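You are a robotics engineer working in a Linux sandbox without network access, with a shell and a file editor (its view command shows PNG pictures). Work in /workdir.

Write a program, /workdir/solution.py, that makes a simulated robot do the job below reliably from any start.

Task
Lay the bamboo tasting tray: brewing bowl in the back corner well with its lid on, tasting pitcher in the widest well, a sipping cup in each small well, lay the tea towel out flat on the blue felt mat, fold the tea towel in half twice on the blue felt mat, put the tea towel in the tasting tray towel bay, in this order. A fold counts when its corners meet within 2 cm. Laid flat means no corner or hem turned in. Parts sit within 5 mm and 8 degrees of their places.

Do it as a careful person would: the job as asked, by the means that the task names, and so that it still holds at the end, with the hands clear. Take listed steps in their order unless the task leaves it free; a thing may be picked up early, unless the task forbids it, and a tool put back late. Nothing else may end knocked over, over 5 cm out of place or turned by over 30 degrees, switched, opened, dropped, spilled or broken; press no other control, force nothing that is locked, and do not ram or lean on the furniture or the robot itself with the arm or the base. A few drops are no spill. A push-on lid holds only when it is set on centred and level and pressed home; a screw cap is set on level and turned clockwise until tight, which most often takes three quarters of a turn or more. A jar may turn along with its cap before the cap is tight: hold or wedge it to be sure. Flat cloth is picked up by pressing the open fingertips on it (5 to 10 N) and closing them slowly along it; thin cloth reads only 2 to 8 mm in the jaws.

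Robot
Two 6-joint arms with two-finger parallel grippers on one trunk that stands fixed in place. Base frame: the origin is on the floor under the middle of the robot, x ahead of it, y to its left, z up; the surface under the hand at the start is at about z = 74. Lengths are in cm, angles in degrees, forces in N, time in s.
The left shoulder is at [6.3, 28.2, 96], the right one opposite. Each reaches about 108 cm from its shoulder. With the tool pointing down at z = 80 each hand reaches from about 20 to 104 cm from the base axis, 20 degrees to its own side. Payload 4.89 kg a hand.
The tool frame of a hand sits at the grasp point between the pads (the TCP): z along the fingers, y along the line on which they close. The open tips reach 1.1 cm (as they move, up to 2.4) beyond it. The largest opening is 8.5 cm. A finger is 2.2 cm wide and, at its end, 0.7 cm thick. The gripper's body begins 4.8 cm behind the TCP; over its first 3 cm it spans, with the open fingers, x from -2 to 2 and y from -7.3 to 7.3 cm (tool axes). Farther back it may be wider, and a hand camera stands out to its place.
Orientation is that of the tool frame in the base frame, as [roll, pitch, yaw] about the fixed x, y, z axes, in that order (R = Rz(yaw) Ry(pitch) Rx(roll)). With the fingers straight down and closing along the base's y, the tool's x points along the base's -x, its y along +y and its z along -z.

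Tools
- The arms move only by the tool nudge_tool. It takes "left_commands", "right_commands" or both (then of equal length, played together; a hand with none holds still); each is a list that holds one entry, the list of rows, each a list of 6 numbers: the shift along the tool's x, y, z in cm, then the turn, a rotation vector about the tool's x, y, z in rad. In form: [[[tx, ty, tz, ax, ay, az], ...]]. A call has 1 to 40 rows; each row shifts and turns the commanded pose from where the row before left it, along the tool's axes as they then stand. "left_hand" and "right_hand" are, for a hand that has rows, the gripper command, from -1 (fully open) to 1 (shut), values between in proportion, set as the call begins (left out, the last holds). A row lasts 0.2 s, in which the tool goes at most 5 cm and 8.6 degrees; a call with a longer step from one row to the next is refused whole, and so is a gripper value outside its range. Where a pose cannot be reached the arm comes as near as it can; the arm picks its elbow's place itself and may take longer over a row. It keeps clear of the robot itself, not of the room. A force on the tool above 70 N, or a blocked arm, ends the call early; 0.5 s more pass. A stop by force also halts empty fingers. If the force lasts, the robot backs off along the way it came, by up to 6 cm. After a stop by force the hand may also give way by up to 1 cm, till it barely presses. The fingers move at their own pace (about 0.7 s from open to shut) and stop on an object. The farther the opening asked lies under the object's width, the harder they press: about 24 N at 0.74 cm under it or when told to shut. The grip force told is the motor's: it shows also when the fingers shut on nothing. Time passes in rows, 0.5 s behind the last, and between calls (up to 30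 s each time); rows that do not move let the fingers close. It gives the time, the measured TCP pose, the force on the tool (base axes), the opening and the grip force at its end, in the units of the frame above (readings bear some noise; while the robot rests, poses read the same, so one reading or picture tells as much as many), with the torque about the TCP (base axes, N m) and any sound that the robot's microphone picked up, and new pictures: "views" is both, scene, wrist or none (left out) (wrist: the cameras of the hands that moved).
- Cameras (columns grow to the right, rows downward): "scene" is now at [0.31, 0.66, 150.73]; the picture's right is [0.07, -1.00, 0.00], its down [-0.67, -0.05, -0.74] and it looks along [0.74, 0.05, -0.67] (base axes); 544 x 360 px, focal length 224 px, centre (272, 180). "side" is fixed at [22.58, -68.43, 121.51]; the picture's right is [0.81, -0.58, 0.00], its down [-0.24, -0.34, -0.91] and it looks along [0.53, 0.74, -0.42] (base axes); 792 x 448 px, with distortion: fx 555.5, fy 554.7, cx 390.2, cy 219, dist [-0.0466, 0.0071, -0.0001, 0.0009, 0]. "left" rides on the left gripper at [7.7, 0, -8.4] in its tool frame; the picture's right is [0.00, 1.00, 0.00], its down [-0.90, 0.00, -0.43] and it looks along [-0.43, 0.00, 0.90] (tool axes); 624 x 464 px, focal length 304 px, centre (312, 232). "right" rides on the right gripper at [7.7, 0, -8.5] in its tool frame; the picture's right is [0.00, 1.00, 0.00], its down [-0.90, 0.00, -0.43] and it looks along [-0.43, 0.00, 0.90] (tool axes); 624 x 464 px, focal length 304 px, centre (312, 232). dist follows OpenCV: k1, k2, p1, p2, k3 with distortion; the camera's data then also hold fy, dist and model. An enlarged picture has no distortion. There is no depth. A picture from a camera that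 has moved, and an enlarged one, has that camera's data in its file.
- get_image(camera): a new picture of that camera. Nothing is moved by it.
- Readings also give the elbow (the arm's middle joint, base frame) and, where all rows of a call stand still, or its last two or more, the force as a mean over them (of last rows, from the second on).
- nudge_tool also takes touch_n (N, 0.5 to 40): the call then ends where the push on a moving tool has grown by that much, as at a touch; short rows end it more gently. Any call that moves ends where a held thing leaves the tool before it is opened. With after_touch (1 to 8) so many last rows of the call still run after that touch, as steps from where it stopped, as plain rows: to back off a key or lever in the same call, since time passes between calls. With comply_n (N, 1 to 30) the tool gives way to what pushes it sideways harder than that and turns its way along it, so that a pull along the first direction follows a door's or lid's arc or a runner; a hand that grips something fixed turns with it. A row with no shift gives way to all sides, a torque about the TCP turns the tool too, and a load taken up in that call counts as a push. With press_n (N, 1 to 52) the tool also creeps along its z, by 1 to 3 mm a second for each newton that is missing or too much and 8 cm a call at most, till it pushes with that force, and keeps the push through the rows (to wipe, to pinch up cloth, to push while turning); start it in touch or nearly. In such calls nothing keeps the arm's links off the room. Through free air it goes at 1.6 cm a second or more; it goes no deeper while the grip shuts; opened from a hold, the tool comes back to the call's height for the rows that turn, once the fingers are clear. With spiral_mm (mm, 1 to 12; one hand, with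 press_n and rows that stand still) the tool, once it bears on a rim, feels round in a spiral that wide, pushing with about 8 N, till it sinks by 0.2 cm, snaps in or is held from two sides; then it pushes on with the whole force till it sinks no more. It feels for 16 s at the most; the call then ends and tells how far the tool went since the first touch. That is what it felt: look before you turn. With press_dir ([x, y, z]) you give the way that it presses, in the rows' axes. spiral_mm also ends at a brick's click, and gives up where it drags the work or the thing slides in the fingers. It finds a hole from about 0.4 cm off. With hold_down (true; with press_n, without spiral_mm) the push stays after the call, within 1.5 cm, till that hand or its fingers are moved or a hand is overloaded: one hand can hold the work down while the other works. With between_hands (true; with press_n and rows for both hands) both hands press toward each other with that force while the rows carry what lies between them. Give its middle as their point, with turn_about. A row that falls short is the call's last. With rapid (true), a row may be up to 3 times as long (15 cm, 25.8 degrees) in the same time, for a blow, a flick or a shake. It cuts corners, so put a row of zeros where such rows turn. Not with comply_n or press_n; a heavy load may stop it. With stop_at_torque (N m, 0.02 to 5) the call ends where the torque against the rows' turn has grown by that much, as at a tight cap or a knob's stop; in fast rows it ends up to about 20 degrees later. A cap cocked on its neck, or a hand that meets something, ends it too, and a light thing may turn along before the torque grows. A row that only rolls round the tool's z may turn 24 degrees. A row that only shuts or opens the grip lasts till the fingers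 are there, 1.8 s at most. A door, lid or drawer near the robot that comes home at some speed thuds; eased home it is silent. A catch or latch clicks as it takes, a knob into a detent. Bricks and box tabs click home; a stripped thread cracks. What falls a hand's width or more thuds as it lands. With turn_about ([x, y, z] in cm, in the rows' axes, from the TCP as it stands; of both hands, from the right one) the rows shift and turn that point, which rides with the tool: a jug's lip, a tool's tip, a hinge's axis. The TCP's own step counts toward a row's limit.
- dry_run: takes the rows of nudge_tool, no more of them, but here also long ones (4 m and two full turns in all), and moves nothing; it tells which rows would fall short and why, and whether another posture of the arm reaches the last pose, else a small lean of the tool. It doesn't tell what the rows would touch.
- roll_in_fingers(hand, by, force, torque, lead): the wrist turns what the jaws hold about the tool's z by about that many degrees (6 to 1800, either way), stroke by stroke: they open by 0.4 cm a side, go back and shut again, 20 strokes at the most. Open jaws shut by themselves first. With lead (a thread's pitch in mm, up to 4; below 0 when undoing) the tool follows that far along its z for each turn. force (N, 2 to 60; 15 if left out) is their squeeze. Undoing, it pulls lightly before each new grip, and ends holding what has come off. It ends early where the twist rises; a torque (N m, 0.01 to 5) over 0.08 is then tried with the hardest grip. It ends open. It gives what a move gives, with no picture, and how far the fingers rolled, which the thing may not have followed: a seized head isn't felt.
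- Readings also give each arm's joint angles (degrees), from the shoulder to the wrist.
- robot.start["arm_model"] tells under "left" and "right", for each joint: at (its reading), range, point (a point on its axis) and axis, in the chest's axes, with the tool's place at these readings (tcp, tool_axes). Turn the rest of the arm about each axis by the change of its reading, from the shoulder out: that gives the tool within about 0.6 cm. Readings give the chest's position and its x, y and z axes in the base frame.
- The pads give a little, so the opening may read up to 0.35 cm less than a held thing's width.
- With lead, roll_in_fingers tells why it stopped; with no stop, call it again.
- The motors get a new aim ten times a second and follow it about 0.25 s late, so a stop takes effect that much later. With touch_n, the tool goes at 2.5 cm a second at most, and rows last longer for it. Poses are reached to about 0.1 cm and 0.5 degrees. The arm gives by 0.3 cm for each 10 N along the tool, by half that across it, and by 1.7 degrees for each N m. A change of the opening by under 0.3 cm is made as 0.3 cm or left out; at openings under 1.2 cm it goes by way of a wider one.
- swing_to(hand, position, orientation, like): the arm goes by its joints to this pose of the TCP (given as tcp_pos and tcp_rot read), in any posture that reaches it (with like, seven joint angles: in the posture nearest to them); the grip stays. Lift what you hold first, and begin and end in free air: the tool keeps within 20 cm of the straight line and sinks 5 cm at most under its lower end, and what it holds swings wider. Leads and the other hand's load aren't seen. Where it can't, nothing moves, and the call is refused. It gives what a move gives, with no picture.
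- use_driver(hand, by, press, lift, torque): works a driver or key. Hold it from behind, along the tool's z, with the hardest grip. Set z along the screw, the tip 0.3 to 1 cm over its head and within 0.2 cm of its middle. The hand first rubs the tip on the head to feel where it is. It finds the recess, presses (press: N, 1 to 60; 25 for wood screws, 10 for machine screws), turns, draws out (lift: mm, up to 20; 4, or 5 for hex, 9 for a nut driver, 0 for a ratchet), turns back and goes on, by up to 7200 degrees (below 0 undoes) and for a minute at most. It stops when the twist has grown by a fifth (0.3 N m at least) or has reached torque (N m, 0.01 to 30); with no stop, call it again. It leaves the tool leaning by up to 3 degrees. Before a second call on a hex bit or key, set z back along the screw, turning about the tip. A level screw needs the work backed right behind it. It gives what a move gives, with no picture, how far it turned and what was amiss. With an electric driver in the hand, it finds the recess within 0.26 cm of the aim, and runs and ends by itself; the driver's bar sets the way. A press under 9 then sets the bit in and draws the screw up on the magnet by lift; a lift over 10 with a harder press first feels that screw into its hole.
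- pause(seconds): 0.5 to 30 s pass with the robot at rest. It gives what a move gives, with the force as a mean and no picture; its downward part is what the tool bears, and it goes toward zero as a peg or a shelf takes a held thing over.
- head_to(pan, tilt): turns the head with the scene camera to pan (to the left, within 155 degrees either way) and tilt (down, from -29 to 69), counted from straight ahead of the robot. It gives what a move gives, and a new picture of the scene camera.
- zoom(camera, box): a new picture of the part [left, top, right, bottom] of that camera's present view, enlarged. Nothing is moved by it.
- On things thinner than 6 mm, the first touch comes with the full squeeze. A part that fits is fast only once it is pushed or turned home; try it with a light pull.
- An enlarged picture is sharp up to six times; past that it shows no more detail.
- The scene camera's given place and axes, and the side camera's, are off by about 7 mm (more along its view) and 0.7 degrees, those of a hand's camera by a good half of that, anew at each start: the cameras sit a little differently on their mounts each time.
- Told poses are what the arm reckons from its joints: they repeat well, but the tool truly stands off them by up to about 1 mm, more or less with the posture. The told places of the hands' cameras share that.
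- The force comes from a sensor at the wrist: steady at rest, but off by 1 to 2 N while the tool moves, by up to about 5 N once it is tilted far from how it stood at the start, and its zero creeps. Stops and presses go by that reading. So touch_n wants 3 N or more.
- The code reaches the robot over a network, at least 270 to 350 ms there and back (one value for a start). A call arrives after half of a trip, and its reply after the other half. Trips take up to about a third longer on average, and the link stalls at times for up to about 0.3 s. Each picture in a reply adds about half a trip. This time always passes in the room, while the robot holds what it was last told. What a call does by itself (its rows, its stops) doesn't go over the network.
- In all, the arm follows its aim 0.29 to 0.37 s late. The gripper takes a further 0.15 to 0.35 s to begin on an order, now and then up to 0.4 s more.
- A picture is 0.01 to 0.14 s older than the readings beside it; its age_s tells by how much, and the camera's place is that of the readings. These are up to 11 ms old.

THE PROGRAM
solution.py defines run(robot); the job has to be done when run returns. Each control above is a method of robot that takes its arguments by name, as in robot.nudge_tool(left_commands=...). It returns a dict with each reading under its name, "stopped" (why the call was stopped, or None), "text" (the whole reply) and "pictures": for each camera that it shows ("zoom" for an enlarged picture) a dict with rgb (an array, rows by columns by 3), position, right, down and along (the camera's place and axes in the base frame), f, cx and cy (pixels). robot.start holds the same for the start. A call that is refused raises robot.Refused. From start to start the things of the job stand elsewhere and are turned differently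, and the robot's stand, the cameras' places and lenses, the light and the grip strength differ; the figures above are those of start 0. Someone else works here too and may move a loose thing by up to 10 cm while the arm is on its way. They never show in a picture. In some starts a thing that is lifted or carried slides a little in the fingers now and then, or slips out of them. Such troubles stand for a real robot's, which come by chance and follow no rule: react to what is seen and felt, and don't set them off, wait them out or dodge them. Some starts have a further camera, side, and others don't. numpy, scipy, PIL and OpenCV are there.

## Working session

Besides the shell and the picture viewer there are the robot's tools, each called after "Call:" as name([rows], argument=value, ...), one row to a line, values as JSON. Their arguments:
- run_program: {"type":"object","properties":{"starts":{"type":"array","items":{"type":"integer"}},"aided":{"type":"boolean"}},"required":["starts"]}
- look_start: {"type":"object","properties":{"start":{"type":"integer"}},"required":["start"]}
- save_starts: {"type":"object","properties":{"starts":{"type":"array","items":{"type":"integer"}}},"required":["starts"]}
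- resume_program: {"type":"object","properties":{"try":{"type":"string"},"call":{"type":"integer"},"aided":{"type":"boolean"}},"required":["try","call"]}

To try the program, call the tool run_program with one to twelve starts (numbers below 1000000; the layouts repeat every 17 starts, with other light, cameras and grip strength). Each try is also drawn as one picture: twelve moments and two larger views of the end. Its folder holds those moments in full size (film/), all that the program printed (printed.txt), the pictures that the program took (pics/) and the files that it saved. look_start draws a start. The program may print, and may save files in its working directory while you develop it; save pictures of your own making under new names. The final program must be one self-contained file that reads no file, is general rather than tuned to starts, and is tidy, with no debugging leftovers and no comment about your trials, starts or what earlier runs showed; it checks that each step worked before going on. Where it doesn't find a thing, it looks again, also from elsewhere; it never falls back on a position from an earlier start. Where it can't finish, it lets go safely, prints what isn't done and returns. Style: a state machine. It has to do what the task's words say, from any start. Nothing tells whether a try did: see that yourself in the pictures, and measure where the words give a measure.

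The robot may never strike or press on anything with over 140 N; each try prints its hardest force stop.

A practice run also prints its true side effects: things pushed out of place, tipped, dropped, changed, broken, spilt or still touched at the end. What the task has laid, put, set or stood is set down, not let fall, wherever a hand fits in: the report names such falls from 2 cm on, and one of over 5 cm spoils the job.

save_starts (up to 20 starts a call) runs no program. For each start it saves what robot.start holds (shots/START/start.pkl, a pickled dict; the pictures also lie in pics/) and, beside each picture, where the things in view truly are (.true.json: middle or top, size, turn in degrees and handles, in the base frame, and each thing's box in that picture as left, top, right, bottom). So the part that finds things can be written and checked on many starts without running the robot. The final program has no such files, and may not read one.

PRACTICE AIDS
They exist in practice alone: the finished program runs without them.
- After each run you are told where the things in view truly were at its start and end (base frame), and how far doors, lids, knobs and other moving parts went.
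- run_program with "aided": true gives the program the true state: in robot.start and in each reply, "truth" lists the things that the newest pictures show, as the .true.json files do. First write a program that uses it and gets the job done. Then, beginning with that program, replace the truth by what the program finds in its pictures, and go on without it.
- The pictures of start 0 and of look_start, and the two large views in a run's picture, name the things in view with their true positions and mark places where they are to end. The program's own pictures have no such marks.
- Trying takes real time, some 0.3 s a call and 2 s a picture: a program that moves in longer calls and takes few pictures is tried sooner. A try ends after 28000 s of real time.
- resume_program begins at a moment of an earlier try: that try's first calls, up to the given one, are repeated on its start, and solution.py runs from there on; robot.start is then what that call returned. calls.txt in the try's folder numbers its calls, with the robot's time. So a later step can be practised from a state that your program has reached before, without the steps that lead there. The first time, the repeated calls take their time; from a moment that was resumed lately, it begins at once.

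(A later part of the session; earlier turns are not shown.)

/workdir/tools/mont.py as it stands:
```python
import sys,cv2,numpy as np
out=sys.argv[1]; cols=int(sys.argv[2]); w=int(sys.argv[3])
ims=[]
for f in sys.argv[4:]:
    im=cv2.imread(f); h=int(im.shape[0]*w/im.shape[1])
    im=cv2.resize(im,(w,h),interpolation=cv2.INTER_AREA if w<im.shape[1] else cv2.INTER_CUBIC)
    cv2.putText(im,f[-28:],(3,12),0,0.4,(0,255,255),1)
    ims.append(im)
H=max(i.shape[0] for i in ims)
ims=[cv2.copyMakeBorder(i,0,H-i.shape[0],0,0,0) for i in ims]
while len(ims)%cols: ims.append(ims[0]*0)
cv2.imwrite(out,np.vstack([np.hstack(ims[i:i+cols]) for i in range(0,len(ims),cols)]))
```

Call:
run_program(starts=[0,1,2,3,4,5,6,7,8,9,10,11], aided=true)

```text
start 0: the program crashed; ended at 127 s after 62 calls; force stops 0; side effects: none; picture: runs/019_start0/film.png
truly, at the start (base frame, cm): bamboo tasting tray middle [73.7, 30.3, 75.1], turned -91.0 degrees; brewing bowl middle [91.9, 48.8, 76.4], turned -7.0 degrees; tasting pitcher middle [90.9, 25.2, 76.4], turned -3.0 degrees; sipping cup middle [91.5, 16.2, 75.4], turned 2.0 degrees; sipping cup middle [104.1, 18.1, 75.4], turned -13.0 degrees; brewing bowl lid middle [96.8, 34.3, 75.3], turned 4.0 degrees; tea towel middle [77.4, -31.9, 75.4], its own corners [[80.0, -33.5, 74.1], [85.5, -37.3, 74.1], [72.6, -39.1, 74.1], [66.9, -22.2, 74.7]], 37% lying open; blue felt mat top [81.0, -5.5, 74.4], turned -90.0 degrees; tasting tray towel bay top [73.6, 23.5, 74.6], turned -91.0 degrees; bamboo size sign middle [74.0, -56.0, 80.9], turned -85.0 degrees
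truly, at the end (base frame, cm): bamboo tasting tray middle [73.7, 30.3, 75.1], turned -91.0 degrees; brewing bowl middle [91.9, 48.8, 76.4], turned -7.0 degrees; tasting pitcher middle [90.9, 25.2, 76.4], turned -3.0 degrees; sipping cup middle [91.5, 16.2, 75.4], turned 2.0 degrees; sipping cup middle [104.1, 18.1, 75.4], turned -13.0 degrees; brewing bowl lid middle [96.8, 34.3, 75.3], turned 4.0 degrees; tea towel middle [79.8, -5.5, 74.6], its own corners [[66.6, 7.8, 75.7], [66.3, -18.7, 75.9], [94.2, -19.3, 74.5], [94.3, 7.6, 74.5]], 96% lying open; blue felt mat top [81.0, -5.5, 74.4], turned -90.0 degrees; tasting tray towel bay top [73.6, 23.5, 74.6], turned -91.0 degrees
Traceback (most recent call last):
  File "solution.py", line 1440, in run
    hover(c,P); c.take(P); log('PINCH',[(b.opening(h),b.squeeze(h)) for h in hands])
    ~~~~~^^^^^
  File "solution.py", line 1415, in hover
    def hover(c,P): c.body.travel_both({h:raised(p.pose,5) for h,p in P.items()},opening=PINCH_OPENING)
                                                 ^^^^^^
AttributeError: 'NoneType' object has no attribute 'pose'

start 1: the program crashed; ended at 133 s after 62 calls; force stops 0; side effects: none; picture: runs/019_start1/film.png
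truly, at the start (base frame, cm): bamboo tasting tray middle [72.2, 36.6, 75.1], turned -86.0 degrees; brewing bowl middle [93.8, 48.5, 76.4], turned 17.0 degrees; tasting pitcher middle [94.2, 27.5, 76.4], turned -7.0 degrees; sipping cup middle [89.0, 16.7, 75.4], turned 9.0 degrees; sipping cup middle [104.8, 15.4, 75.4], turned -21.0 degrees; brewing bowl lid middle [96.0, 35.7, 75.3], turned 3.0 degrees; tea towel middle [77.4, -31.9, 75.4], its own corners [[80.0, -33.5, 74.1], [85.5, -37.3, 74.1], [72.6, -39.1, 74.1], [66.9, -22.2, 74.7]], 37% lying open; blue felt mat top [81.0, -5.5, 74.4], turned -90.0 degrees; tasting tray towel bay top [72.7, 29.8, 74.6], turned -86.0 degrees; bamboo size sign middle [74.0, -56.0, 80.9], turned -85.0 degrees; folded green t-shirt middle [74.3, -55.7, 77.1], turned -89.0 degrees; folded green t-shirt middle [75.4, -56.4, 75.0], turned -91.0 degrees
truly, at the end (base frame, cm): bamboo tasting tray middle [72.2, 36.6, 75.1], turned -86.0 degrees; brewing bowl middle [93.8, 48.5, 76.4], turned 17.0 degrees; tasting pitcher middle [94.2, 27.5, 76.4], turned -7.0 degrees; sipping cup middle [89.0, 16.7, 75.4], turned 9.0 degrees; sipping cup middle [104.8, 15.4, 75.4], turned -21.0 degrees; brewing bowl lid middle [96.0, 35.7, 75.3], turned 3.0 degrees; tea towel middle [78.9, -5.5, 74.6], its own corners [[92.4, -20.3, 74.5], [66.2, -19.5, 74.6], [66.6, 9.4, 74.5], [92.5, 9.2, 75.4]], 97% lying open; blue felt mat top [81.0, -5.5, 74.4], turned -90.0 degrees; tasting tray towel bay top [72.7, 29.8, 74.6], turned -86.0 degrees
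Traceback (most recent call last):
  File "solution.py", line 1440, in run
    hover(c,P); c.take(P); log('PINCH',[(b.opening(h),b.squeeze(h)) for h in hands])
    ~~~~~^^^^^
  File "solution.py", line 1415, in hover
    def hover(c,P): c.body.travel_both({h:raised(p.pose,5) for h,p in P.items()},opening=PINCH_OPENING)
                                                 ^^^^^^
AttributeError: 'NoneType' object has no attribute 'pose'

start 2: the program crashed; ended at 89 s after 46 calls; force stops 0; side effects: none; picture: runs/019_start2/film.png
truly, at the start (base frame, cm): bamboo tasting tray middle [74.0, 32.7, 75.1], turned -86.0 degrees; brewing bowl middle [93.2, 45.3, 76.4], turned 11.0 degrees; tasting pitcher middle [94.6, 27.7, 76.4], turned -10.0 degrees; sipping cup middle [90.8, 19.5, 75.4], turned -14.0 degrees; sipping cup middle [101.0, 17.4, 75.4], turned 21.0 degrees; brewing bowl lid middle [96.8, 35.9, 75.3], turned 2.0 degrees; tea towel middle [77.4, -31.9, 75.4], its own corners [[80.0, -33.5, 74.1], [85.5, -37.3, 74.1], [72.6, -39.1, 74.1], [66.9, -22.2, 74.7]], 37% lying open; blue felt mat top [81.0, -5.5, 74.4], turned -90.0 degrees; tasting tray towel bay top [74.4, 25.9, 74.6], turned -86.0 degrees
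truly, at the end (base frame, cm): bamboo tasting tray middle [74.0, 32.7, 75.1], turned -86.0 degrees; brewing bowl middle [93.2, 45.3, 76.4], turned 11.0 degrees; tasting pitcher middle [94.6, 27.7, 76.4], turned -10.0 degrees; sipping cup middle [90.8, 19.5, 75.4], turned -14.0 degrees; sipping cup middle [101.0, 17.4, 75.4], turned 21.0 degrees; brewing bowl lid middle [96.8, 35.9, 75.3], turned 2.0 degrees; tea towel middle [80.4, -5.9, 74.5], its own corners [[94.1, 8.8, 74.6], [95.8, -18.6, 74.5], [66.5, -19.5, 74.5], [64.6, 6.4, 74.5]], 98% lying open; blue felt mat top [81.0, -5.5, 74.4], turned -90.0 degrees; tasting tray towel bay top [74.4, 25.9, 74.6], turned -86.0 degrees
Traceback (most recent call last):
  File "solution.py", line 1440, in run
    hover(c,P); c.take(P); log('PINCH',[(b.opening(h),b.squeeze(h)) for h in hands])
    ~~~~~^^^^^
  File "solution.py", line 1415, in hover
    def hover(c,P): c.body.travel_both({h:raised(p.pose,5) for h,p in P.items()},opening=PINCH_OPENING)
                                                 ^^^^^^
AttributeError: 'NoneType' object has no attribute 'pose'

start 3: the program ran to its end; ended at 192 s after 91 calls; force stops 0; side effects: none; picture: runs/019_start3/film.png
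truly, at the start (base frame, cm): bamboo tasting tray middle [72.8, 36.4, 75.1], turned -96.0 degrees; brewing bowl middle [94.2, 49.5, 76.4], turned -22.0 degrees; tasting pitcher middle [92.6, 27.2, 76.4], turned -4.0 degrees; sipping cup middle [91.0, 15.9, 75.4], turned 3.0 degrees; sipping cup middle [103.6, 7.7, 75.4], turned -34.0 degrees; brewing bowl lid middle [95.3, 38.0, 75.3], turned -14.0 degrees; tea towel middle [77.4, -31.9, 75.4], its own corners [[80.0, -33.5, 74.1], [85.5, -37.3, 74.1], [72.6, -39.1, 74.1], [66.9, -22.2, 74.7]], 37% lying open; blue felt mat top [81.0, -5.5, 74.4], turned -90.0 degrees; tasting tray towel bay top [72.1, 29.6, 74.6], turned -96.0 degrees; bamboo size sign middle [74.0, -56.0, 80.9], turned -85.0 degrees; folded green t-shirt middle [74.3, -55.7, 77.1], turned -89.0 degrees; folded green t-shirt middle [75.4, -56.4, 75.0], turned -91.0 degrees
truly, at the end (base frame, cm): bamboo tasting tray middle [72.8, 36.4, 75.1], turned -96.0 degrees; brewing bowl middle [94.2, 49.5, 76.4], turned -22.0 degrees; tasting pitcher middle [92.6, 27.2, 76.4], turned -4.0 degrees; sipping cup middle [91.0, 15.9, 75.4], turned 3.0 degrees; sipping cup middle [103.6, 7.7, 75.4], turned -34.0 degrees; brewing bowl lid middle [95.3, 38.0, 75.3], turned -14.0 degrees; tea towel middle [77.3, -4.1, 74.8], its own corners [[68.2, 7.9, 74.5], [88.3, 11.8, 74.9], [92.5, -17.1, 74.5], [66.0, -20.1, 74.5]], 90% lying open; blue felt mat top [81.0, -5.5, 74.4], turned -90.0 degrees; tasting tray towel bay top [72.1, 29.6, 74.6], turned -96.0 degrees

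start 4: the program crashed; ended at 179 s after 79 calls; force stops 0; side effects: none; picture: runs/019_start4/film.png
truly, at the start (base frame, cm): bamboo tasting tray middle [71.6, 35.5, 75.1], turned -88.0 degrees; brewing bowl middle [101.4, 36.8, 76.4], turned -3.0 degrees; tasting pitcher middle [87.8, 26.3, 76.4], turned 12.0 degrees; sipping cup middle [91.0, 16.3, 75.4], turned 5.0 degrees; sipping cup middle [96.4, 24.9, 75.4], turned -22.0 degrees; brewing bowl lid middle [91.4, 40.0, 75.3], turned 3.0 degrees; tea towel middle [77.4, -31.9, 75.4], its own corners [[80.0, -33.5, 74.1], [85.5, -37.3, 74.1], [72.6, -39.1, 74.1], [66.9, -22.2, 74.7]], 37% lying open; blue felt mat top [81.0, -5.5, 74.4], turned -90.0 degrees; tasting tray towel bay top [71.8, 28.7, 74.6], turned -88.0 degrees; bamboo size sign middle [74.0, -56.0, 80.9], turned -85.0 degrees; folded green t-shirt middle [74.3, -55.7, 77.1], turned -89.0 degrees; folded green t-shirt middle [75.4, -56.4, 75.0], turned -91.0 degrees
truly, at the end (base frame, cm): bamboo tasting tray middle [71.6, 35.5, 75.1], turned -88.0 degrees; brewing bowl middle [101.4, 36.8, 76.4], turned -3.0 degrees; tasting pitcher middle [87.8, 26.3, 76.4], turned 12.0 degrees; sipping cup middle [91.0, 16.3, 75.4], turned 5.0 degrees; sipping cup middle [96.4, 24.9, 75.4], turned -22.0 degrees; brewing bowl lid middle [91.4, 40.0, 75.3], turned 3.0 degrees; tea towel middle [79.7, -5.3, 74.6], its own corners [[94.2, 8.2, 75.5], [94.3, -18.7, 74.5], [66.5, -18.5, 74.5], [65.6, 7.1, 76.4]], 96% lying open; blue felt mat top [81.0, -5.5, 74.4], turned -90.0 degrees; tasting tray towel bay top [71.8, 28.7, 74.6], turned -88.0 degrees
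Traceback (most recent call last):
  File "solution.py", line 1440, in run
    hover(c,P); c.take(P); log('PINCH',[(b.opening(h),b.squeeze(h)) for h in hands])
    ~~~~~^^^^^
  File "solution.py", line 1415, in hover
    def hover(c,P): c.body.travel_both({h:raised(p.pose,5) for h,p in P.items()},opening=PINCH_OPENING)
                                                 ^^^^^^
AttributeError: 'NoneType' object has no attribute 'pose'

start 5: the program crashed; ended at 129 s after 62 calls; force stops 0; side effects: none; picture: runs/019_start5/film.png
truly, at the start (base frame, cm): bamboo tasting tray middle [73.3, 36.4, 75.1], turned -94.0 degrees; brewing bowl middle [97.3, 47.7, 76.4], turned 16.0 degrees; tasting pitcher middle [94.0, 28.0, 76.4], turned 0.0 degrees; sipping cup middle [91.6, 17.1, 75.4], turned 4.0 degrees; sipping cup middle [100.4, 19.0, 75.4], turned 5.0 degrees; brewing bowl lid middle [97.5, 35.9, 75.3], turned 3.0 degrees; tea towel middle [77.4, -31.9, 75.4], its own corners [[80.0, -33.5, 74.1], [85.5, -37.3, 74.1], [72.6, -39.1, 74.1], [66.9, -22.2, 74.7]], 37% lying open; blue felt mat top [81.0, -5.5, 74.4], turned -90.0 degrees; tasting tray towel bay top [72.8, 29.6, 74.6], turned -94.0 degrees
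truly, at the end (base frame, cm): bamboo tasting tray middle [73.3, 36.4, 75.1], turned -94.0 degrees; brewing bowl middle [97.3, 47.7, 76.4], turned 16.0 degrees; tasting pitcher middle [94.0, 28.0, 76.4], turned 0.0 degrees; sipping cup middle [91.6, 17.1, 75.4], turned 4.0 degrees; sipping cup middle [100.4, 19.0, 75.4], turned 5.0 degrees; brewing bowl lid middle [97.5, 35.9, 75.3], turned 3.0 degrees; tea towel middle [78.8, -6.6, 74.6], its own corners [[66.1, 7.9, 74.5], [92.4, 7.9, 74.5], [92.0, -21.4, 74.8], [64.9, -20.0, 74.6]], 94% lying open; blue felt mat top [81.0, -5.5, 74.4], turned -90.0 degrees; tasting tray towel bay top [72.8, 29.6, 74.6], turned -94.0 degrees
Traceback (most recent call last):
  File "solution.py", line 1440, in run
    hover(c,P); c.take(P); log('PINCH',[(b.opening(h),b.squeeze(h)) for h in hands])
    ~~~~~^^^^^
  File "solution.py", line 1415, in hover
    def hover(c,P): c.body.travel_both({h:raised(p.pose,5) for h,p in P.items()},opening=PINCH_OPENING)
                                                 ^^^^^^
AttributeError: 'NoneType' object has no attribute 'pose'

start 6: the program crashed; ended at 126 s after 63 calls; force stops 0; side effects: none; picture: runs/019_start6/film.png
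truly, at the start (base frame, cm): bamboo tasting tray middle [72.8, 34.3, 75.1], turned -91.0 degrees; brewing bowl middle [97.0, 44.5, 76.4], turned -24.0 degrees; tasting pitcher middle [93.6, 26.7, 76.4], turned 4.0 degrees; sipping cup middle [89.1, 18.6, 75.4], turned -23.0 degrees; sipping cup middle [103.5, 18.4, 75.4], turned -5.0 degrees; brewing bowl lid middle [95.8, 35.2, 75.3], turned 4.0 degrees; tea towel middle [77.4, -31.9, 75.4], its own corners [[80.0, -33.5, 74.1], [85.5, -37.3, 74.1], [72.6, -39.1, 74.1], [66.9, -22.2, 74.7]], 37% lying open; blue felt mat top [81.0, -5.5, 74.4], turned -90.0 degrees; tasting tray towel bay top [72.6, 27.5, 74.6], turned -91.0 degrees; bamboo size sign middle [74.0, -56.0, 80.9], turned -85.0 degrees; folded green t-shirt middle [74.3, -55.7, 77.1], turned -89.0 degrees
truly, at the end (base frame, cm): bamboo tasting tray middle [72.8, 34.3, 75.1], turned -91.0 degrees; brewing bowl middle [97.0, 44.5, 76.4], turned -24.0 degrees; tasting pitcher middle [93.6, 26.7, 76.4], turned 4.0 degrees; sipping cup middle [89.1, 18.6, 75.4], turned -23.0 degrees; sipping cup middle [103.5, 18.4, 75.4], turned -5.0 degrees; brewing bowl lid middle [95.8, 35.2, 75.3], turned 4.0 degrees; tea towel middle [79.0, -5.7, 74.5], its own corners [[66.3, 8.9, 74.5], [92.6, 8.9, 74.5], [92.4, -20.4, 74.5], [65.9, -19.8, 74.5]], 98% lying open; blue felt mat top [81.0, -5.5, 74.4], turned -90.0 degrees; tasting tray towel bay top [72.6, 27.5, 74.6], turned -91.0 degrees
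Traceback (most recent call last):
  File "solution.py", line 1440, in run
    hover(c,P); c.take(P); log('PINCH',[(b.opening(h),b.squeeze(h)) for h in hands])
    ~~~~~^^^^^
  File "solution.py", line 1415, in hover
    def hover(c,P): c.body.travel_both({h:raised(p.pose,5) for h,p in P.items()},opening=PINCH_OPENING)
                                                 ^^^^^^
AttributeError: 'NoneType' object has no attribute 'pose'

start 7: the program crashed; ended at 92 s after 47 calls; force stops 0; side effects: none; picture: runs/019_start7/film.png
truly, at the start (base frame, cm): bamboo tasting tray middle [74.0, 35.4, 75.1], turned -88.0 degrees; brewing bowl middle [92.3, 44.0, 76.4], turned 4.0 degrees; tasting pitcher middle [91.5, 27.5, 76.4], turned -6.0 degrees; sipping cup middle [90.3, 15.4, 75.4], turned -2.0 degrees; sipping cup middle [104.9, 16.1, 75.4], turned 22.0 degrees; brewing bowl lid middle [94.0, 35.7, 75.3], turned -6.0 degrees; tea towel middle [77.4, -31.9, 75.4], its own corners [[80.0, -33.5, 74.1], [85.5, -37.3, 74.1], [72.6, -39.1, 74.1], [66.9, -22.2, 74.7]], 37% lying open; blue felt mat top [81.0, -5.5, 74.4], turned -90.0 degrees; tasting tray towel bay top [74.2, 28.6, 74.6], turned -88.0 degrees
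truly, at the end (base frame, cm): bamboo tasting tray middle [74.0, 35.4, 75.1], turned -88.0 degrees; brewing bowl middle [92.3, 44.0, 76.4], turned 4.0 degrees; tasting pitcher middle [91.5, 27.5, 76.4], turned -6.0 degrees; sipping cup middle [90.3, 15.4, 75.4], turned -2.0 degrees; sipping cup middle [104.9, 16.1, 75.4], turned 22.0 degrees; brewing bowl lid middle [94.0, 35.7, 75.3], turned -6.0 degrees; tea towel middle [80.2, -5.7, 74.5], its own corners [[93.8, 9.1, 74.5], [95.7, -18.3, 74.5], [66.4, -19.7, 74.5], [64.9, 6.5, 75.0]], 99% lying open; blue felt mat top [81.0, -5.5, 74.4], turned -90.0 degrees; tasting tray towel bay top [74.2, 28.6, 74.6], turned -88.0 degrees
Traceback (most recent call last):
  File "solution.py", line 1440, in run
    hover(c,P); c.take(P); log('PINCH',[(b.opening(h),b.squeeze(h)) for h in hands])
    ~~~~~^^^^^
  File "solution.py", line 1415, in hover
    def hover(c,P): c.body.travel_both({h:raised(p.pose,5) for h,p in P.items()},opening=PINCH_OPENING)
                                                 ^^^^^^
AttributeError: 'NoneType' object has no attribute 'pose'

start 8: the program crashed; ended at 83 s after 44 calls; force stops 0; side effects: none; picture: runs/019_start8/film.png
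truly, at the start (base frame, cm): bamboo tasting tray middle [74.0, 32.0, 75.1], turned -90.0 degrees; brewing bowl middle [96.0, 47.1, 76.4], turned -3.0 degrees; tasting pitcher middle [91.9, 27.1, 76.4], turned -2.0 degrees; sipping cup middle [91.3, 14.8, 75.4], turned -3.0 degrees; sipping cup middle [100.4, 12.9, 75.4], turned 26.0 degrees; brewing bowl lid middle [92.5, 35.7, 75.3], turned 27.0 degrees; tea towel middle [77.4, -31.9, 75.4], its own corners [[80.0, -33.5, 74.1], [85.5, -37.3, 74.1], [72.6, -39.1, 74.1], [66.9, -22.2, 74.7]], 37% lying open; blue felt mat top [81.0, -5.5, 74.4], turned -90.0 degrees; tasting tray towel bay top [74.0, 25.2, 74.6], turned -90.0 degrees; bamboo size sign middle [74.0, -56.0, 80.9], turned -85.0 degrees; folded green t-shirt middle [74.3, -55.7, 77.1], turned -89.0 degrees; folded green t-shirt middle [75.4, -56.4, 75.0], turned -91.0 degrees
truly, at the end (base frame, cm): bamboo tasting tray middle [74.0, 32.0, 75.1], turned -90.0 degrees; brewing bowl middle [96.0, 47.1, 76.4], turned -3.0 degrees; tasting pitcher middle [91.9, 27.1, 76.4], turned -2.0 degrees; sipping cup middle [91.3, 14.8, 75.4], turned -3.0 degrees; sipping cup middle [100.4, 12.9, 75.4], turned 26.0 degrees; brewing bowl lid middle [92.5, 35.7, 75.3], turned 27.0 degrees; tea towel middle [80.5, -5.6, 74.5], its own corners [[93.9, 9.4, 74.5], [96.0, -18.0, 74.5], [66.7, -19.9, 74.5], [65.3, 6.3, 75.0]], 98% lying open; blue felt mat top [81.0, -5.5, 74.4], turned -90.0 degrees; tasting tray towel bay top [74.0, 25.2, 74.6], turned -90.0 degrees
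Traceback (most recent call last):
  File "solution.py", line 1440, in run
    hover(c,P); c.take(P); log('PINCH',[(b.opening(h),b.squeeze(h)) for h in hands])
    ~~~~~^^^^^
  File "solution.py", line 1415, in hover
    def hover(c,P): c.body.travel_both({h:raised(p.pose,5) for h,p in P.items()},opening=PINCH_OPENING)
                                                 ^^^^^^
AttributeError: 'NoneType' object has no attribute 'pose'

start 9: the program crashed; ended at 122 s after 62 calls; force stops 0; side effects: none; picture: runs/019_start9/film.png
truly, at the start (base frame, cm): bamboo tasting tray middle [74.6, 33.8, 75.1], turned -89.0 degrees; brewing bowl middle [97.5, 47.7, 76.4], turned -1.0 degrees; tasting pitcher middle [94.3, 27.3, 76.4], turned -4.0 degrees; sipping cup middle [91.3, 14.4, 75.4], turned -11.0 degrees; sipping cup middle [101.4, 19.7, 75.4], turned -2.0 degrees; brewing bowl lid middle [91.2, 39.7, 75.3], turned 1.0 degrees; tea towel middle [77.4, -31.9, 75.4], its own corners [[80.0, -33.5, 74.1], [85.5, -37.3, 74.1], [72.6, -39.1, 74.1], [66.9, -22.2, 74.7]], 37% lying open; blue felt mat top [81.0, -5.5, 74.4], turned -90.0 degrees; tasting tray towel bay top [74.7, 27.0, 74.6], turned -89.0 degrees
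truly, at the end (base frame, cm): bamboo tasting tray middle [74.6, 33.8, 75.1], turned -89.0 degrees; brewing bowl middle [97.5, 47.7, 76.4], turned -1.0 degrees; tasting pitcher middle [94.3, 27.3, 76.4], turned -4.0 degrees; sipping cup middle [91.3, 14.4, 75.4], turned -11.0 degrees; sipping cup middle [101.4, 19.7, 75.4], turned -2.0 degrees; brewing bowl lid middle [91.2, 39.7, 75.3], turned 1.0 degrees; tea towel middle [79.1, -5.5, 74.6], its own corners [[66.7, 8.8, 74.5], [92.5, 9.1, 74.5], [92.5, -20.2, 74.6], [66.5, -20.1, 75.4]], 96% lying open; blue felt mat top [81.0, -5.5, 74.4], turned -90.0 degrees; tasting tray towel bay top [74.7, 27.0, 74.6], turned -89.0 degrees
Traceback (most recent call last):
  File "solution.py", line 1440, in run
    hover(c,P); c.take(P); log('PINCH',[(b.opening(h),b.squeeze(h)) for h in hands])
    ~~~~~^^^^^
  File "solution.py", line 1415, in hover
    def hover(c,P): c.body.travel_both({h:raised(p.pose,5) for h,p in P.items()},opening=PINCH_OPENING)
                                                 ^^^^^^
AttributeError: 'NoneType' object has no attribute 'pose'

start 10: the program crashed; ended at 127 s after 62 calls; force stops 0; side effects: none; picture: runs/019_start10/film.png
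truly, at the start (base frame, cm): bamboo tasting tray middle [72.3, 32.0, 75.1], turned -94.0 degrees; brewing bowl middle [94.5, 45.7, 76.4], turned 5.0 degrees; tasting pitcher middle [90.5, 24.4, 76.4], turned -9.0 degrees; sipping cup middle [89.6, 16.9, 75.4], turned -2.0 degrees; sipping cup middle [99.0, 15.8, 75.4], turned 11.0 degrees; brewing bowl lid middle [96.7, 35.4, 75.3], turned -15.0 degrees; tea towel middle [77.4, -31.9, 75.4], its own corners [[80.0, -33.5, 74.1], [85.5, -37.3, 74.1], [72.6, -39.1, 74.1], [66.9, -22.2, 74.7]], 37% lying open; blue felt mat top [81.0, -5.5, 74.4], turned -90.0 degrees; tasting tray towel bay top [71.8, 25.2, 74.6], turned -94.0 degrees
truly, at the end (base frame, cm): bamboo tasting tray middle [72.3, 32.0, 75.1], turned -94.0 degrees; brewing bowl middle [94.5, 45.7, 76.4], turned 5.0 degrees; tasting pitcher middle [90.5, 24.4, 76.4], turned -9.0 degrees; sipping cup middle [89.6, 16.9, 75.4], turned -2.0 degrees; sipping cup middle [99.0, 15.8, 75.4], turned 11.0 degrees; brewing bowl lid middle [96.7, 35.4, 75.3], turned -15.0 degrees; tea towel middle [79.3, -5.4, 74.6], its own corners [[64.8, 8.1, 75.6], [66.0, -18.9, 76.1], [94.1, -19.1, 74.6], [93.1, 8.2, 75.8]], 96% lying open; blue felt mat top [81.0, -5.5, 74.4], turned -90.0 degrees; tasting tray towel bay top [71.8, 25.2, 74.6], turned -94.0 degrees
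Traceback (most recent call last):
  File "solution.py", line 1440, in run
    hover(c,P); c.take(P); log('PINCH',[(b.opening(h),b.squeeze(h)) for h in hands])
    ~~~~~^^^^^
  File "solution.py", line 1415, in hover
    def hover(c,P): c.body.travel_both({h:raised(p.pose,5) for h,p in P.items()},opening=PINCH_OPENING)
                                                 ^^^^^^
AttributeError: 'NoneType' object has no attribute 'pose'

start 11: the program crashed; ended at 88 s after 46 calls; force stops 0; side effects: none; picture: runs/019_start11/film.png
truly, at the start (base frame, cm): bamboo tasting tray middle [73.4, 36.6, 75.1], turned -89.0 degrees; brewing bowl middle [98.4, 43.9, 76.4], turned 2.0 degrees; tasting pitcher middle [94.1, 27.2, 76.4], turned -5.0 degrees; sipping cup middle [90.1, 15.4, 75.4], turned -16.0 degrees; sipping cup middle [102.1, 9.8, 75.4], turned -13.0 degrees; brewing bowl lid middle [90.5, 35.5, 75.3], turned 1.0 degrees; tea towel middle [77.4, -31.9, 75.4], its own corners [[80.0, -33.5, 74.1], [85.5, -37.3, 74.1], [72.6, -39.1, 74.1], [66.9, -22.2, 74.7]], 37% lying open; blue felt mat top [81.0, -5.5, 74.4], turned -90.0 degrees; tasting tray towel bay top [73.6, 29.8, 74.6], turned -89.0 degrees; bamboo size sign middle [74.0, -56.0, 80.9], turned -85.0 degrees; folded green t-shirt middle [74.3, -55.7, 77.1], turned -89.0 degrees; folded green t-shirt middle [75.4, -56.4, 75.0], turned -91.0 degrees
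truly, at the end (base frame, cm): bamboo tasting tray middle [73.4, 36.6, 75.1], turned -89.0 degrees; brewing bowl middle [98.4, 43.9, 76.4], turned 2.0 degrees; tasting pitcher middle [94.1, 27.2, 76.4], turned -5.0 degrees; sipping cup middle [90.1, 15.4, 75.4], turned -16.0 degrees; sipping cup middle [102.1, 9.8, 75.4], turned -13.0 degrees; brewing bowl lid middle [90.5, 35.5, 75.3], turned 1.0 degrees; tea towel middle [80.4, -5.8, 74.5], its own corners [[93.9, 9.1, 74.9], [95.9, -18.3, 74.5], [66.5, -19.9, 74.5], [64.8, 6.2, 74.6]], 98% lying open; blue felt mat top [81.0, -5.5, 74.4], turned -90.0 degrees; tasting tray towel bay top [73.6, 29.8, 74.6], turned -89.0 degrees
Traceback (most recent call last):
  File "solution.py", line 1440, in run
    hover(c,P); c.take(P); log('PINCH',[(b.opening(h),b.squeeze(h)) for h in hands])
    ~~~~~^^^^^
  File "solution.py", line 1415, in hover
    def hover(c,P): c.body.travel_both({h:raised(p.pose,5) for h,p in P.items()},opening=PINCH_OPENING)
                                                 ^^^^^^
AttributeError: 'NoneType' object has no attribute 'pose'
```

```bash
cd /workdir && for s in 0 1 2 3 4 5 6 7 8 9 10 11; do echo "== $s"; grep -E "VARIANT|^PINCH|TROUBLE|HANG|LOOK|PLAN" runs/019_start$s/log.txt | sed -e 's/np.float64//g; s/array//g; s/own .*\]\]//; s/\[\[.*\]\]//' | tr '\n' '|' | sed -e 's/|LOOK/\nLOOK/g' | cut -c1-330; echo; done; python tools/mont.py out/m.png 7 280 $(for s in 0 1 2 3 4 5 6 7 8 9 10 11; do ls runs/019_start$s/v_* | grep -v it0; done) runs/019_start0/v_*it0*
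```

```text
== 0
VARIANT 0.5 0.6 1.0 0
LOOK 26 it0 area 280 [ 75.19 -30.24] 23.7 [18.3  20.81] [2.13 4.1  1.44 6.23] True  0.37 78.1|PLAN {'left': (([ 67.58, -23.86]), -98), 'right': (([ 72.58, -41.06]), 135)} {'left': 180, 'right': 0}|PINCH [(0.2, 23.4), (0.2, 23.6)]|HANG 17.840724162621893  106.6 [ 80.9    4.56 105.38] [ 80.89 -15.62 105.4 ]
LOOK 46 it1 area 799 [81.   -6.28] 0.7 [30.07 27.36] [0.88 1.74 0.64 0.62] True  0.99 75.6|PLAN {'left': (([94.71,  5.82]), -84), 'right': (([ 95.06, -18.14]), 88)} {'left': 180, 'right': 0}|PINCH [(0.2, 23.8), (0.23, 23.5)]|HANG 21.696453732900167  106.6 [ 80.98   6.44 105.47] [ 80.92 -17.5  105.44]
LOOK 62 it2 area 784 [79.79 -5.72] 0.4 [29.36 27.62] [1.46 1.45 0.59 0.77] True  0.96 76.1|PLAN {'left': None, 'right': (([93.55, -3.26]), 90, (-0.898794046299167))}|

== 1
VARIANT 0.1 0.6 2.0 0
LOOK 26 it0 area 277 [ 75.29 -30.22] 23.6 [18.19 20.76] [2.05 4.05 1.48 6.21] True  0.37 78.1|PLAN {'left': (([ 67.67, -23.83]), -99), 'right': (([ 72.64, -41.05]), 136)} {'left': 180, 'right': 0}|PINCH [(0.19, 20.6), (0.17, 20.2)]|HANG 18.987160456968184  107.4 [ 81.     4.67 105.38] [ 80.99 -15.63 105.36]
LOOK 46 it1 area 789 [80.34 -5.98] 3.6 [29.93 27.37] [0.59 1.6  0.41 0.69] True  0.97 75.8|PLAN {'left': (([ 68.16, -19.45]), 0), 'right': (([ 94.4 , -17.93]), 5)} {'left': 180, 'right': 180}|PINCH [(0.24, 20.8), (0.24, 20.9)]|HANG 25.75972928812211  106.6 [ 80.96   7.87 105.48] [ 81.   -18.84 105.43]
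LOOK 62 it2 area 777 [79.21 -5.49] -0.3 [26.9  29.57] [1.13 1.04 0.48 0.35] True  0.97 75.9|PLAN {'left': None, 'right': (([91.83, -5.21]), 90, (-0.9848077530122081))}|

== 2
VARIANT 0.5 1.6 2.2 35
LOOK 26 it0 area 277 [ 75.31 -30.07] 24.3 [18.14 20.89] [1.85 3.94 1.6  6.33] True  0.37 78.1|PLAN {'left': (([ 67.62, -23.78]), -100), 'right': (([ 72.63, -41.15]), 132)} {'left': 180, 'right': 0}|PINCH [(0.2, 35.4), (0.16, 35.6)]|HANG 18.436966327168378  107.8 [ 80.95   4.79 105.34] [ 80.95 -15.69 105.4 ]
LOOK 46 it1 area 795 [80.38 -5.68] 3.0 [29.94 27.36] [1.02 0.87 0.53 0.73] True  0.98 75.7|PLAN {'left': None, 'right': None}|

== 3
VARIANT 0.1 1.6 1.0 0
LOOK 26 it0 area 280 [ 75.3  -30.08] 23.6 [18.32 20.83] [1.93 3.91 1.58 6.28] True  0.37 78.1|PLAN {'left': (([ 67.57, -23.7 ]), -99), 'right': (([ 72.53, -41.1 ]), 134)} {'left': 180, 'right': 0}|PINCH [(0.24, 31.1), (0.15, 31.0)]|HANG 19.04651360647602  106.8 [ 80.88   5.07 105.43] [ 81.01 -16.04 105.47]
LOOK 49 it1 area 793 [80.24 -5.92] 3.4 [29.9  27.48] [0.76 1.95 0.65 0.54] True  0.98 75.9|PLAN {'left': (([92.25,  7.74]), -176), 'right': (([67.86,  5.66]), 9)} {'left': 180, 'right': 0}|PINCH [(0.15, 31.0), (0.24, 31.0)]|TROUBLE stopped in row 19 (left hand): the held thing left the tool; the commanded pose is now the measure
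LOOK 61 it2 area 265 [ 79.61 -14.02] 5.6 [26.26 14.92] [2.76 6.29 0.83 1.82] True  0.37 77.4|PLAN {'left': (([88.79, -6.47]), -161), 'right': (([ 67.91, -18.39]), 77)} {'left': 180, 'right': 0}|PINCH [(0.24, 30.2), (0.24, 30.9)]|HANG 25.66162224546079  107.0 [ 80.94   8.08 105.32] [ 80.99 -19.07 105.48]
LOOK 83 it3 area 734 [77.61 -4.05] 6.8 [26.55 29.44] [0.38 3.15 0.44 0.84] True  0.9 77.5|PLAN {'left': (([ 67.74, -19.04]), 6), 'right': (([ 90.72, -16.43]), 8)} {'left': 180, 'right': 180}|TROUBLE no free way for the arm [(3.6, 0.1), (3.63, 0.0)]
LOOK 91 it4 area 728 [77.82 -3.98] 6.3 [26.29 29.39] [0.25 2.96 0.46 1.  ] True  0.9 77.5|

== 4
VARIANT 0.5 0.6 2.0 0
LOOK 26 it0 area 279 [ 75.4  -30.02] 23.9 [18.21 20.83] [1.81 3.94 1.56 6.32] True  0.37 78.1|PLAN {'left': (([ 67.67, -23.75]), -100), 'right': (([ 72.48, -40.93]), 130)} {'left': 180, 'right': 0}|PINCH [(0.19, 23.6), (0.19, 23.6)]|HANG 18.45618099507576  106.9 [ 81.1    4.38 105.31] [ 81.09 -15.09 105.34]
LOOK 44 it1 area 599 [80.62 -5.53] -1.9 [29.46 23.94] [2.47 1.17 3.28 0.99] True  0.75 77.3|PLAN {'left': (([93.96,  4.32]), 174), 'right': (([68.32,  5.84]), 7)} {'left': 180, 'right': 0}|PINCH [(0.19, 23.9), (0.19, 23.9)]|HANG 25.028117401400962  107.4 [ 81.02   7.63 105.4 ] [ 81.03 -18.38 105.42]
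LOOK 63 it2 area 779 [79.   -5.66] 0.0 [27.32 29.64] [0.79 2.24 0.61 0.86] True  0.97 76.8|PLAN {'left': (([ 67.01, -19.32]), -2), 'right': (([ 90.79, -19.57]), 3)} {'left': 180, 'right': 180}|PINCH [(0.25, 23.7), (0.25, 23.5)]|HANG 23.54852093914211  107.6 [ 81.08   6.87 105.43] [ 81.08 -17.61 105.41]
LOOK 79 it3 area 773 [80.15 -5.28] 1.1 [29.23 27.6 ] [1.13 0.83 0.96 0.65] True  0.96 76.4|PLAN {'left': None, 'right': (([93.66, -2.89]), 91, (-0.882947592858927))}|

== 5
VARIANT 0.1 0.6 2.2 35
LOOK 26 it0 area 280 [ 75.42 -30.25] 23.6 [18.2  20.91] [1.95 3.94 1.55 6.13] True  0.37 78.1|PLAN {'left': (([ 67.71, -23.74]), -98), 'right': (([ 72.66, -41.23]), 133)} {'left': 180, 'right': 0}|PINCH [(0.24, 30.8), (0.16, 31.1)]|HANG 19.805942658398443  106.6 [ 81.14   4.87 105.41] [ 81.09 -15.93 105.39]
LOOK 46 it1 area 789 [80.62 -6.01] 3.5 [29.85 27.41] [0.88 2.02 0.54 0.69] True  0.98 75.8|PLAN {'left': (([92.51,  7.62]), -176), 'right': (([68.39,  5.51]), 8)} {'left': 180, 'right': 0}|PINCH [(0.24, 30.8), (0.24, 30.6)]|HANG 23.631577712889975  106.7 [ 81.12   6.85 105.43] [ 81.17 -17.77 105.42]
LOOK 62 it2 area 775 [79.15 -6.5 ] -1.5 [27.18 29.69] [0.68 1.36 0.52 0.8 ] True  0.94 75.9|PLAN {'left': None, 'right': (([91.67, -6.14]), 89, (-0.9945218953682732))}|

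== 6
VARIANT 0.5 1.6 1.0 0
LOOK 26 it0 area 278 [ 75.38 -30.18] 23.3 [18.29 20.78] [1.9  3.81 1.62 6.17] True  0.37 78.1|PLAN {'left': (([ 67.62, -23.83]), -100), 'right': (([ 72.5 , -41.14]), 130)} {'left': 180, 'right': 0}|PINCH [(0.15, 42.9), (0.15, 42.5)]|HANG 18.91901006801797  107.0 [ 80.98   4.63 105.4 ] [ 80.98 -15.58 105.4 ]
LOOK 47 it1 area 730 [81.25 -6.08] 0.8 [30.95 25.67] [1.   0.6  1.53 0.99] True  0.91 77.1|PLAN {'left': (([94.  ,  6.12]), -178), 'right': (([67.64,  5.76]), 2)} {'left': 180, 'right': 0}|PINCH [(0.2, 42.7), (0.2, 43.2)]|HANG 25.564136969382336  106.7 [ 81.04   7.86 105.48] [ 81.1  -18.82 105.45]
LOOK 63 it2 area 797 [78.94 -5.67] -0.0 [27.48 29.76] [1.35 1.42 0.63 0.62] True  0.98 75.7|PLAN {'left': None, 'right': (([91.86, -5.21]), 90, (-0.9848077530122081))}|

== 7
VARIANT 0.1 1.6 2.0 0
LOOK 26 it0 area 278 [ 75.27 -30.27] 23.6 [18.22 20.71] [2.01 3.88 1.49 6.17] True  0.37 78.1|PLAN {'left': (([ 67.58, -23.93]), -99), 'right': (([ 72.58, -41.19]), 134)} {'left': 180, 'right': 0}|PINCH [(0.2, 23.6), (0.2, 24.0)]|HANG 19.046499102703066  106.9 [ 80.96   4.58 105.39] [ 80.98 -15.71 105.41]
LOOK 47 it1 area 798 [80.13 -5.62] 3.2 [29.95 27.43] [0.92 1.15 0.52 0.79] True  0.99 75.4|PLAN {'left': None, 'right': None}|

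== 8
VARIANT 0.5 0.6 2.2 35
LOOK 26 it0 area 279 [ 75.29 -30.19] 23.7 [18.28 20.82] [2.01 4.01 1.51 6.18] True  0.37 78.1|PLAN {'left': (([ 67.59, -23.88]), -99), 'right': (([ 72.61, -41.18]), 133)} {'left': 180, 'right': 0}|PINCH [(0.22, 26.4), (0.22, 26.0)]|HANG 19.244406765430327  106.8 [ 81.02   4.37 105.46] [ 81.03 -15.36 105.47]
LOOK 44 it1 area 796 [80.41 -5.5 ] 4.5 [30.03 27.53] [0.83 1.34 0.66 0.59] True  0.98 75.5|PLAN {'left': None, 'right': None}|

== 9
VARIANT 0.1 0.6 1.0 0
LOOK 26 it0 area 281 [ 75.26 -30.13] 23.8 [18.25 20.92] [1.96 3.95 1.56 6.38] True  0.37 78.1|PLAN {'left': (([ 67.53, -23.74]), -100), 'right': (([ 72.53, -41.13]), 132)} {'left': 180, 'right': 0}|PINCH [(0.21, 30.8), (0.16, 31.0)]|HANG 18.368941981043996  106.7 [ 81.01   4.61 105.38] [ 80.98 -15.57 105.34]
LOOK 46 it1 area 742 [81.05 -5.82] 2.6 [30.73 26.51] [0.71 1.49 1.99 0.92] True  0.93 77.2|PLAN {'left': (([93.94,  6.5 ]), -180), 'right': (([68.11,  6.01]), 5)} {'left': 180, 'right': 0}|PINCH [(0.23, 30.6), (0.23, 31.0)]|HANG 25.557931745292453  106.6 [ 80.98   7.68 105.38] [ 80.98 -18.63 105.45]
LOOK 62 it2 area 776 [79.34 -5.39] -0.0 [26.84 29.64] [0.54 0.86 0.49 0.71] True  0.96 75.8|PLAN {'left': None, 'right': (([91.8, -5.2]), 90, (-0.9848077530122081))}|

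== 10
VARIANT 0.5 1.6 2.0 0
LOOK 26 it0 area 281 [ 75.24 -30.31] 23.3 [18.3  20.82] [2.07 3.95 1.51 6.25] True  0.37 78.1|PLAN {'left': (([ 67.58, -23.93]), -99), 'right': (([ 72.51, -41.19]), 136)} {'left': 180, 'right': 0}|PINCH [(0.21, 42.7), (0.15, 43.2)]|HANG 19.739937296739317  106.7 [ 80.93   4.62 105.41] [ 80.99 -15.85 105.4 ]
LOOK 46 it1 area 797 [80.22 -6.3 ] 4.2 [30.05 27.37] [0.76 1.94 0.63 0.73] True  0.99 75.7|PLAN {'left': (([93.04,  6.54]), -81), 'right': (([ 95.05, -17.29]), 93)} {'left': 180, 'right': 0}|PINCH [(0.21, 43.1), (0.21, 42.8)]|HANG 22.757476661426143  106.3 [ 80.97   6.45 105.38] [ 80.95 -17.61 105.42]
LOOK 62 it2 area 795 [79.31 -5.46] 0.2 [29.59 27.71] [1.27 1.14 0.45 1.01] True  0.96 76.1|PLAN {'left': None, 'right': (([93.17, -2.93]), 90, (-0.9135454576426011))}|

== 11
VARIANT 0.1 1.6 2.2 35
LOOK 26 it0 area 277 [ 75.2  -30.18] 23.7 [18.19 20.81] [1.98 3.96 1.45 6.3 ] True  0.37 78.1|PLAN {'left': (([ 67.53, -23.84]), -100), 'right': (([ 72.45, -41.15]), 135)} {'left': 180, 'right': 0}|PINCH [(0.2, 20.0), (0.2, 19.9)]|HANG 19.092425038262128  106.7 [ 80.83   4.74 105.38] [ 80.87 -15.73 105.4 ]
LOOK 46 it1 area 800 [80.3  -5.76] 3.9 [30.01 27.49] [0.84 1.1  0.66 0.65] True  0.98 75.5|PLAN {'left': None, 'right': None}|
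```

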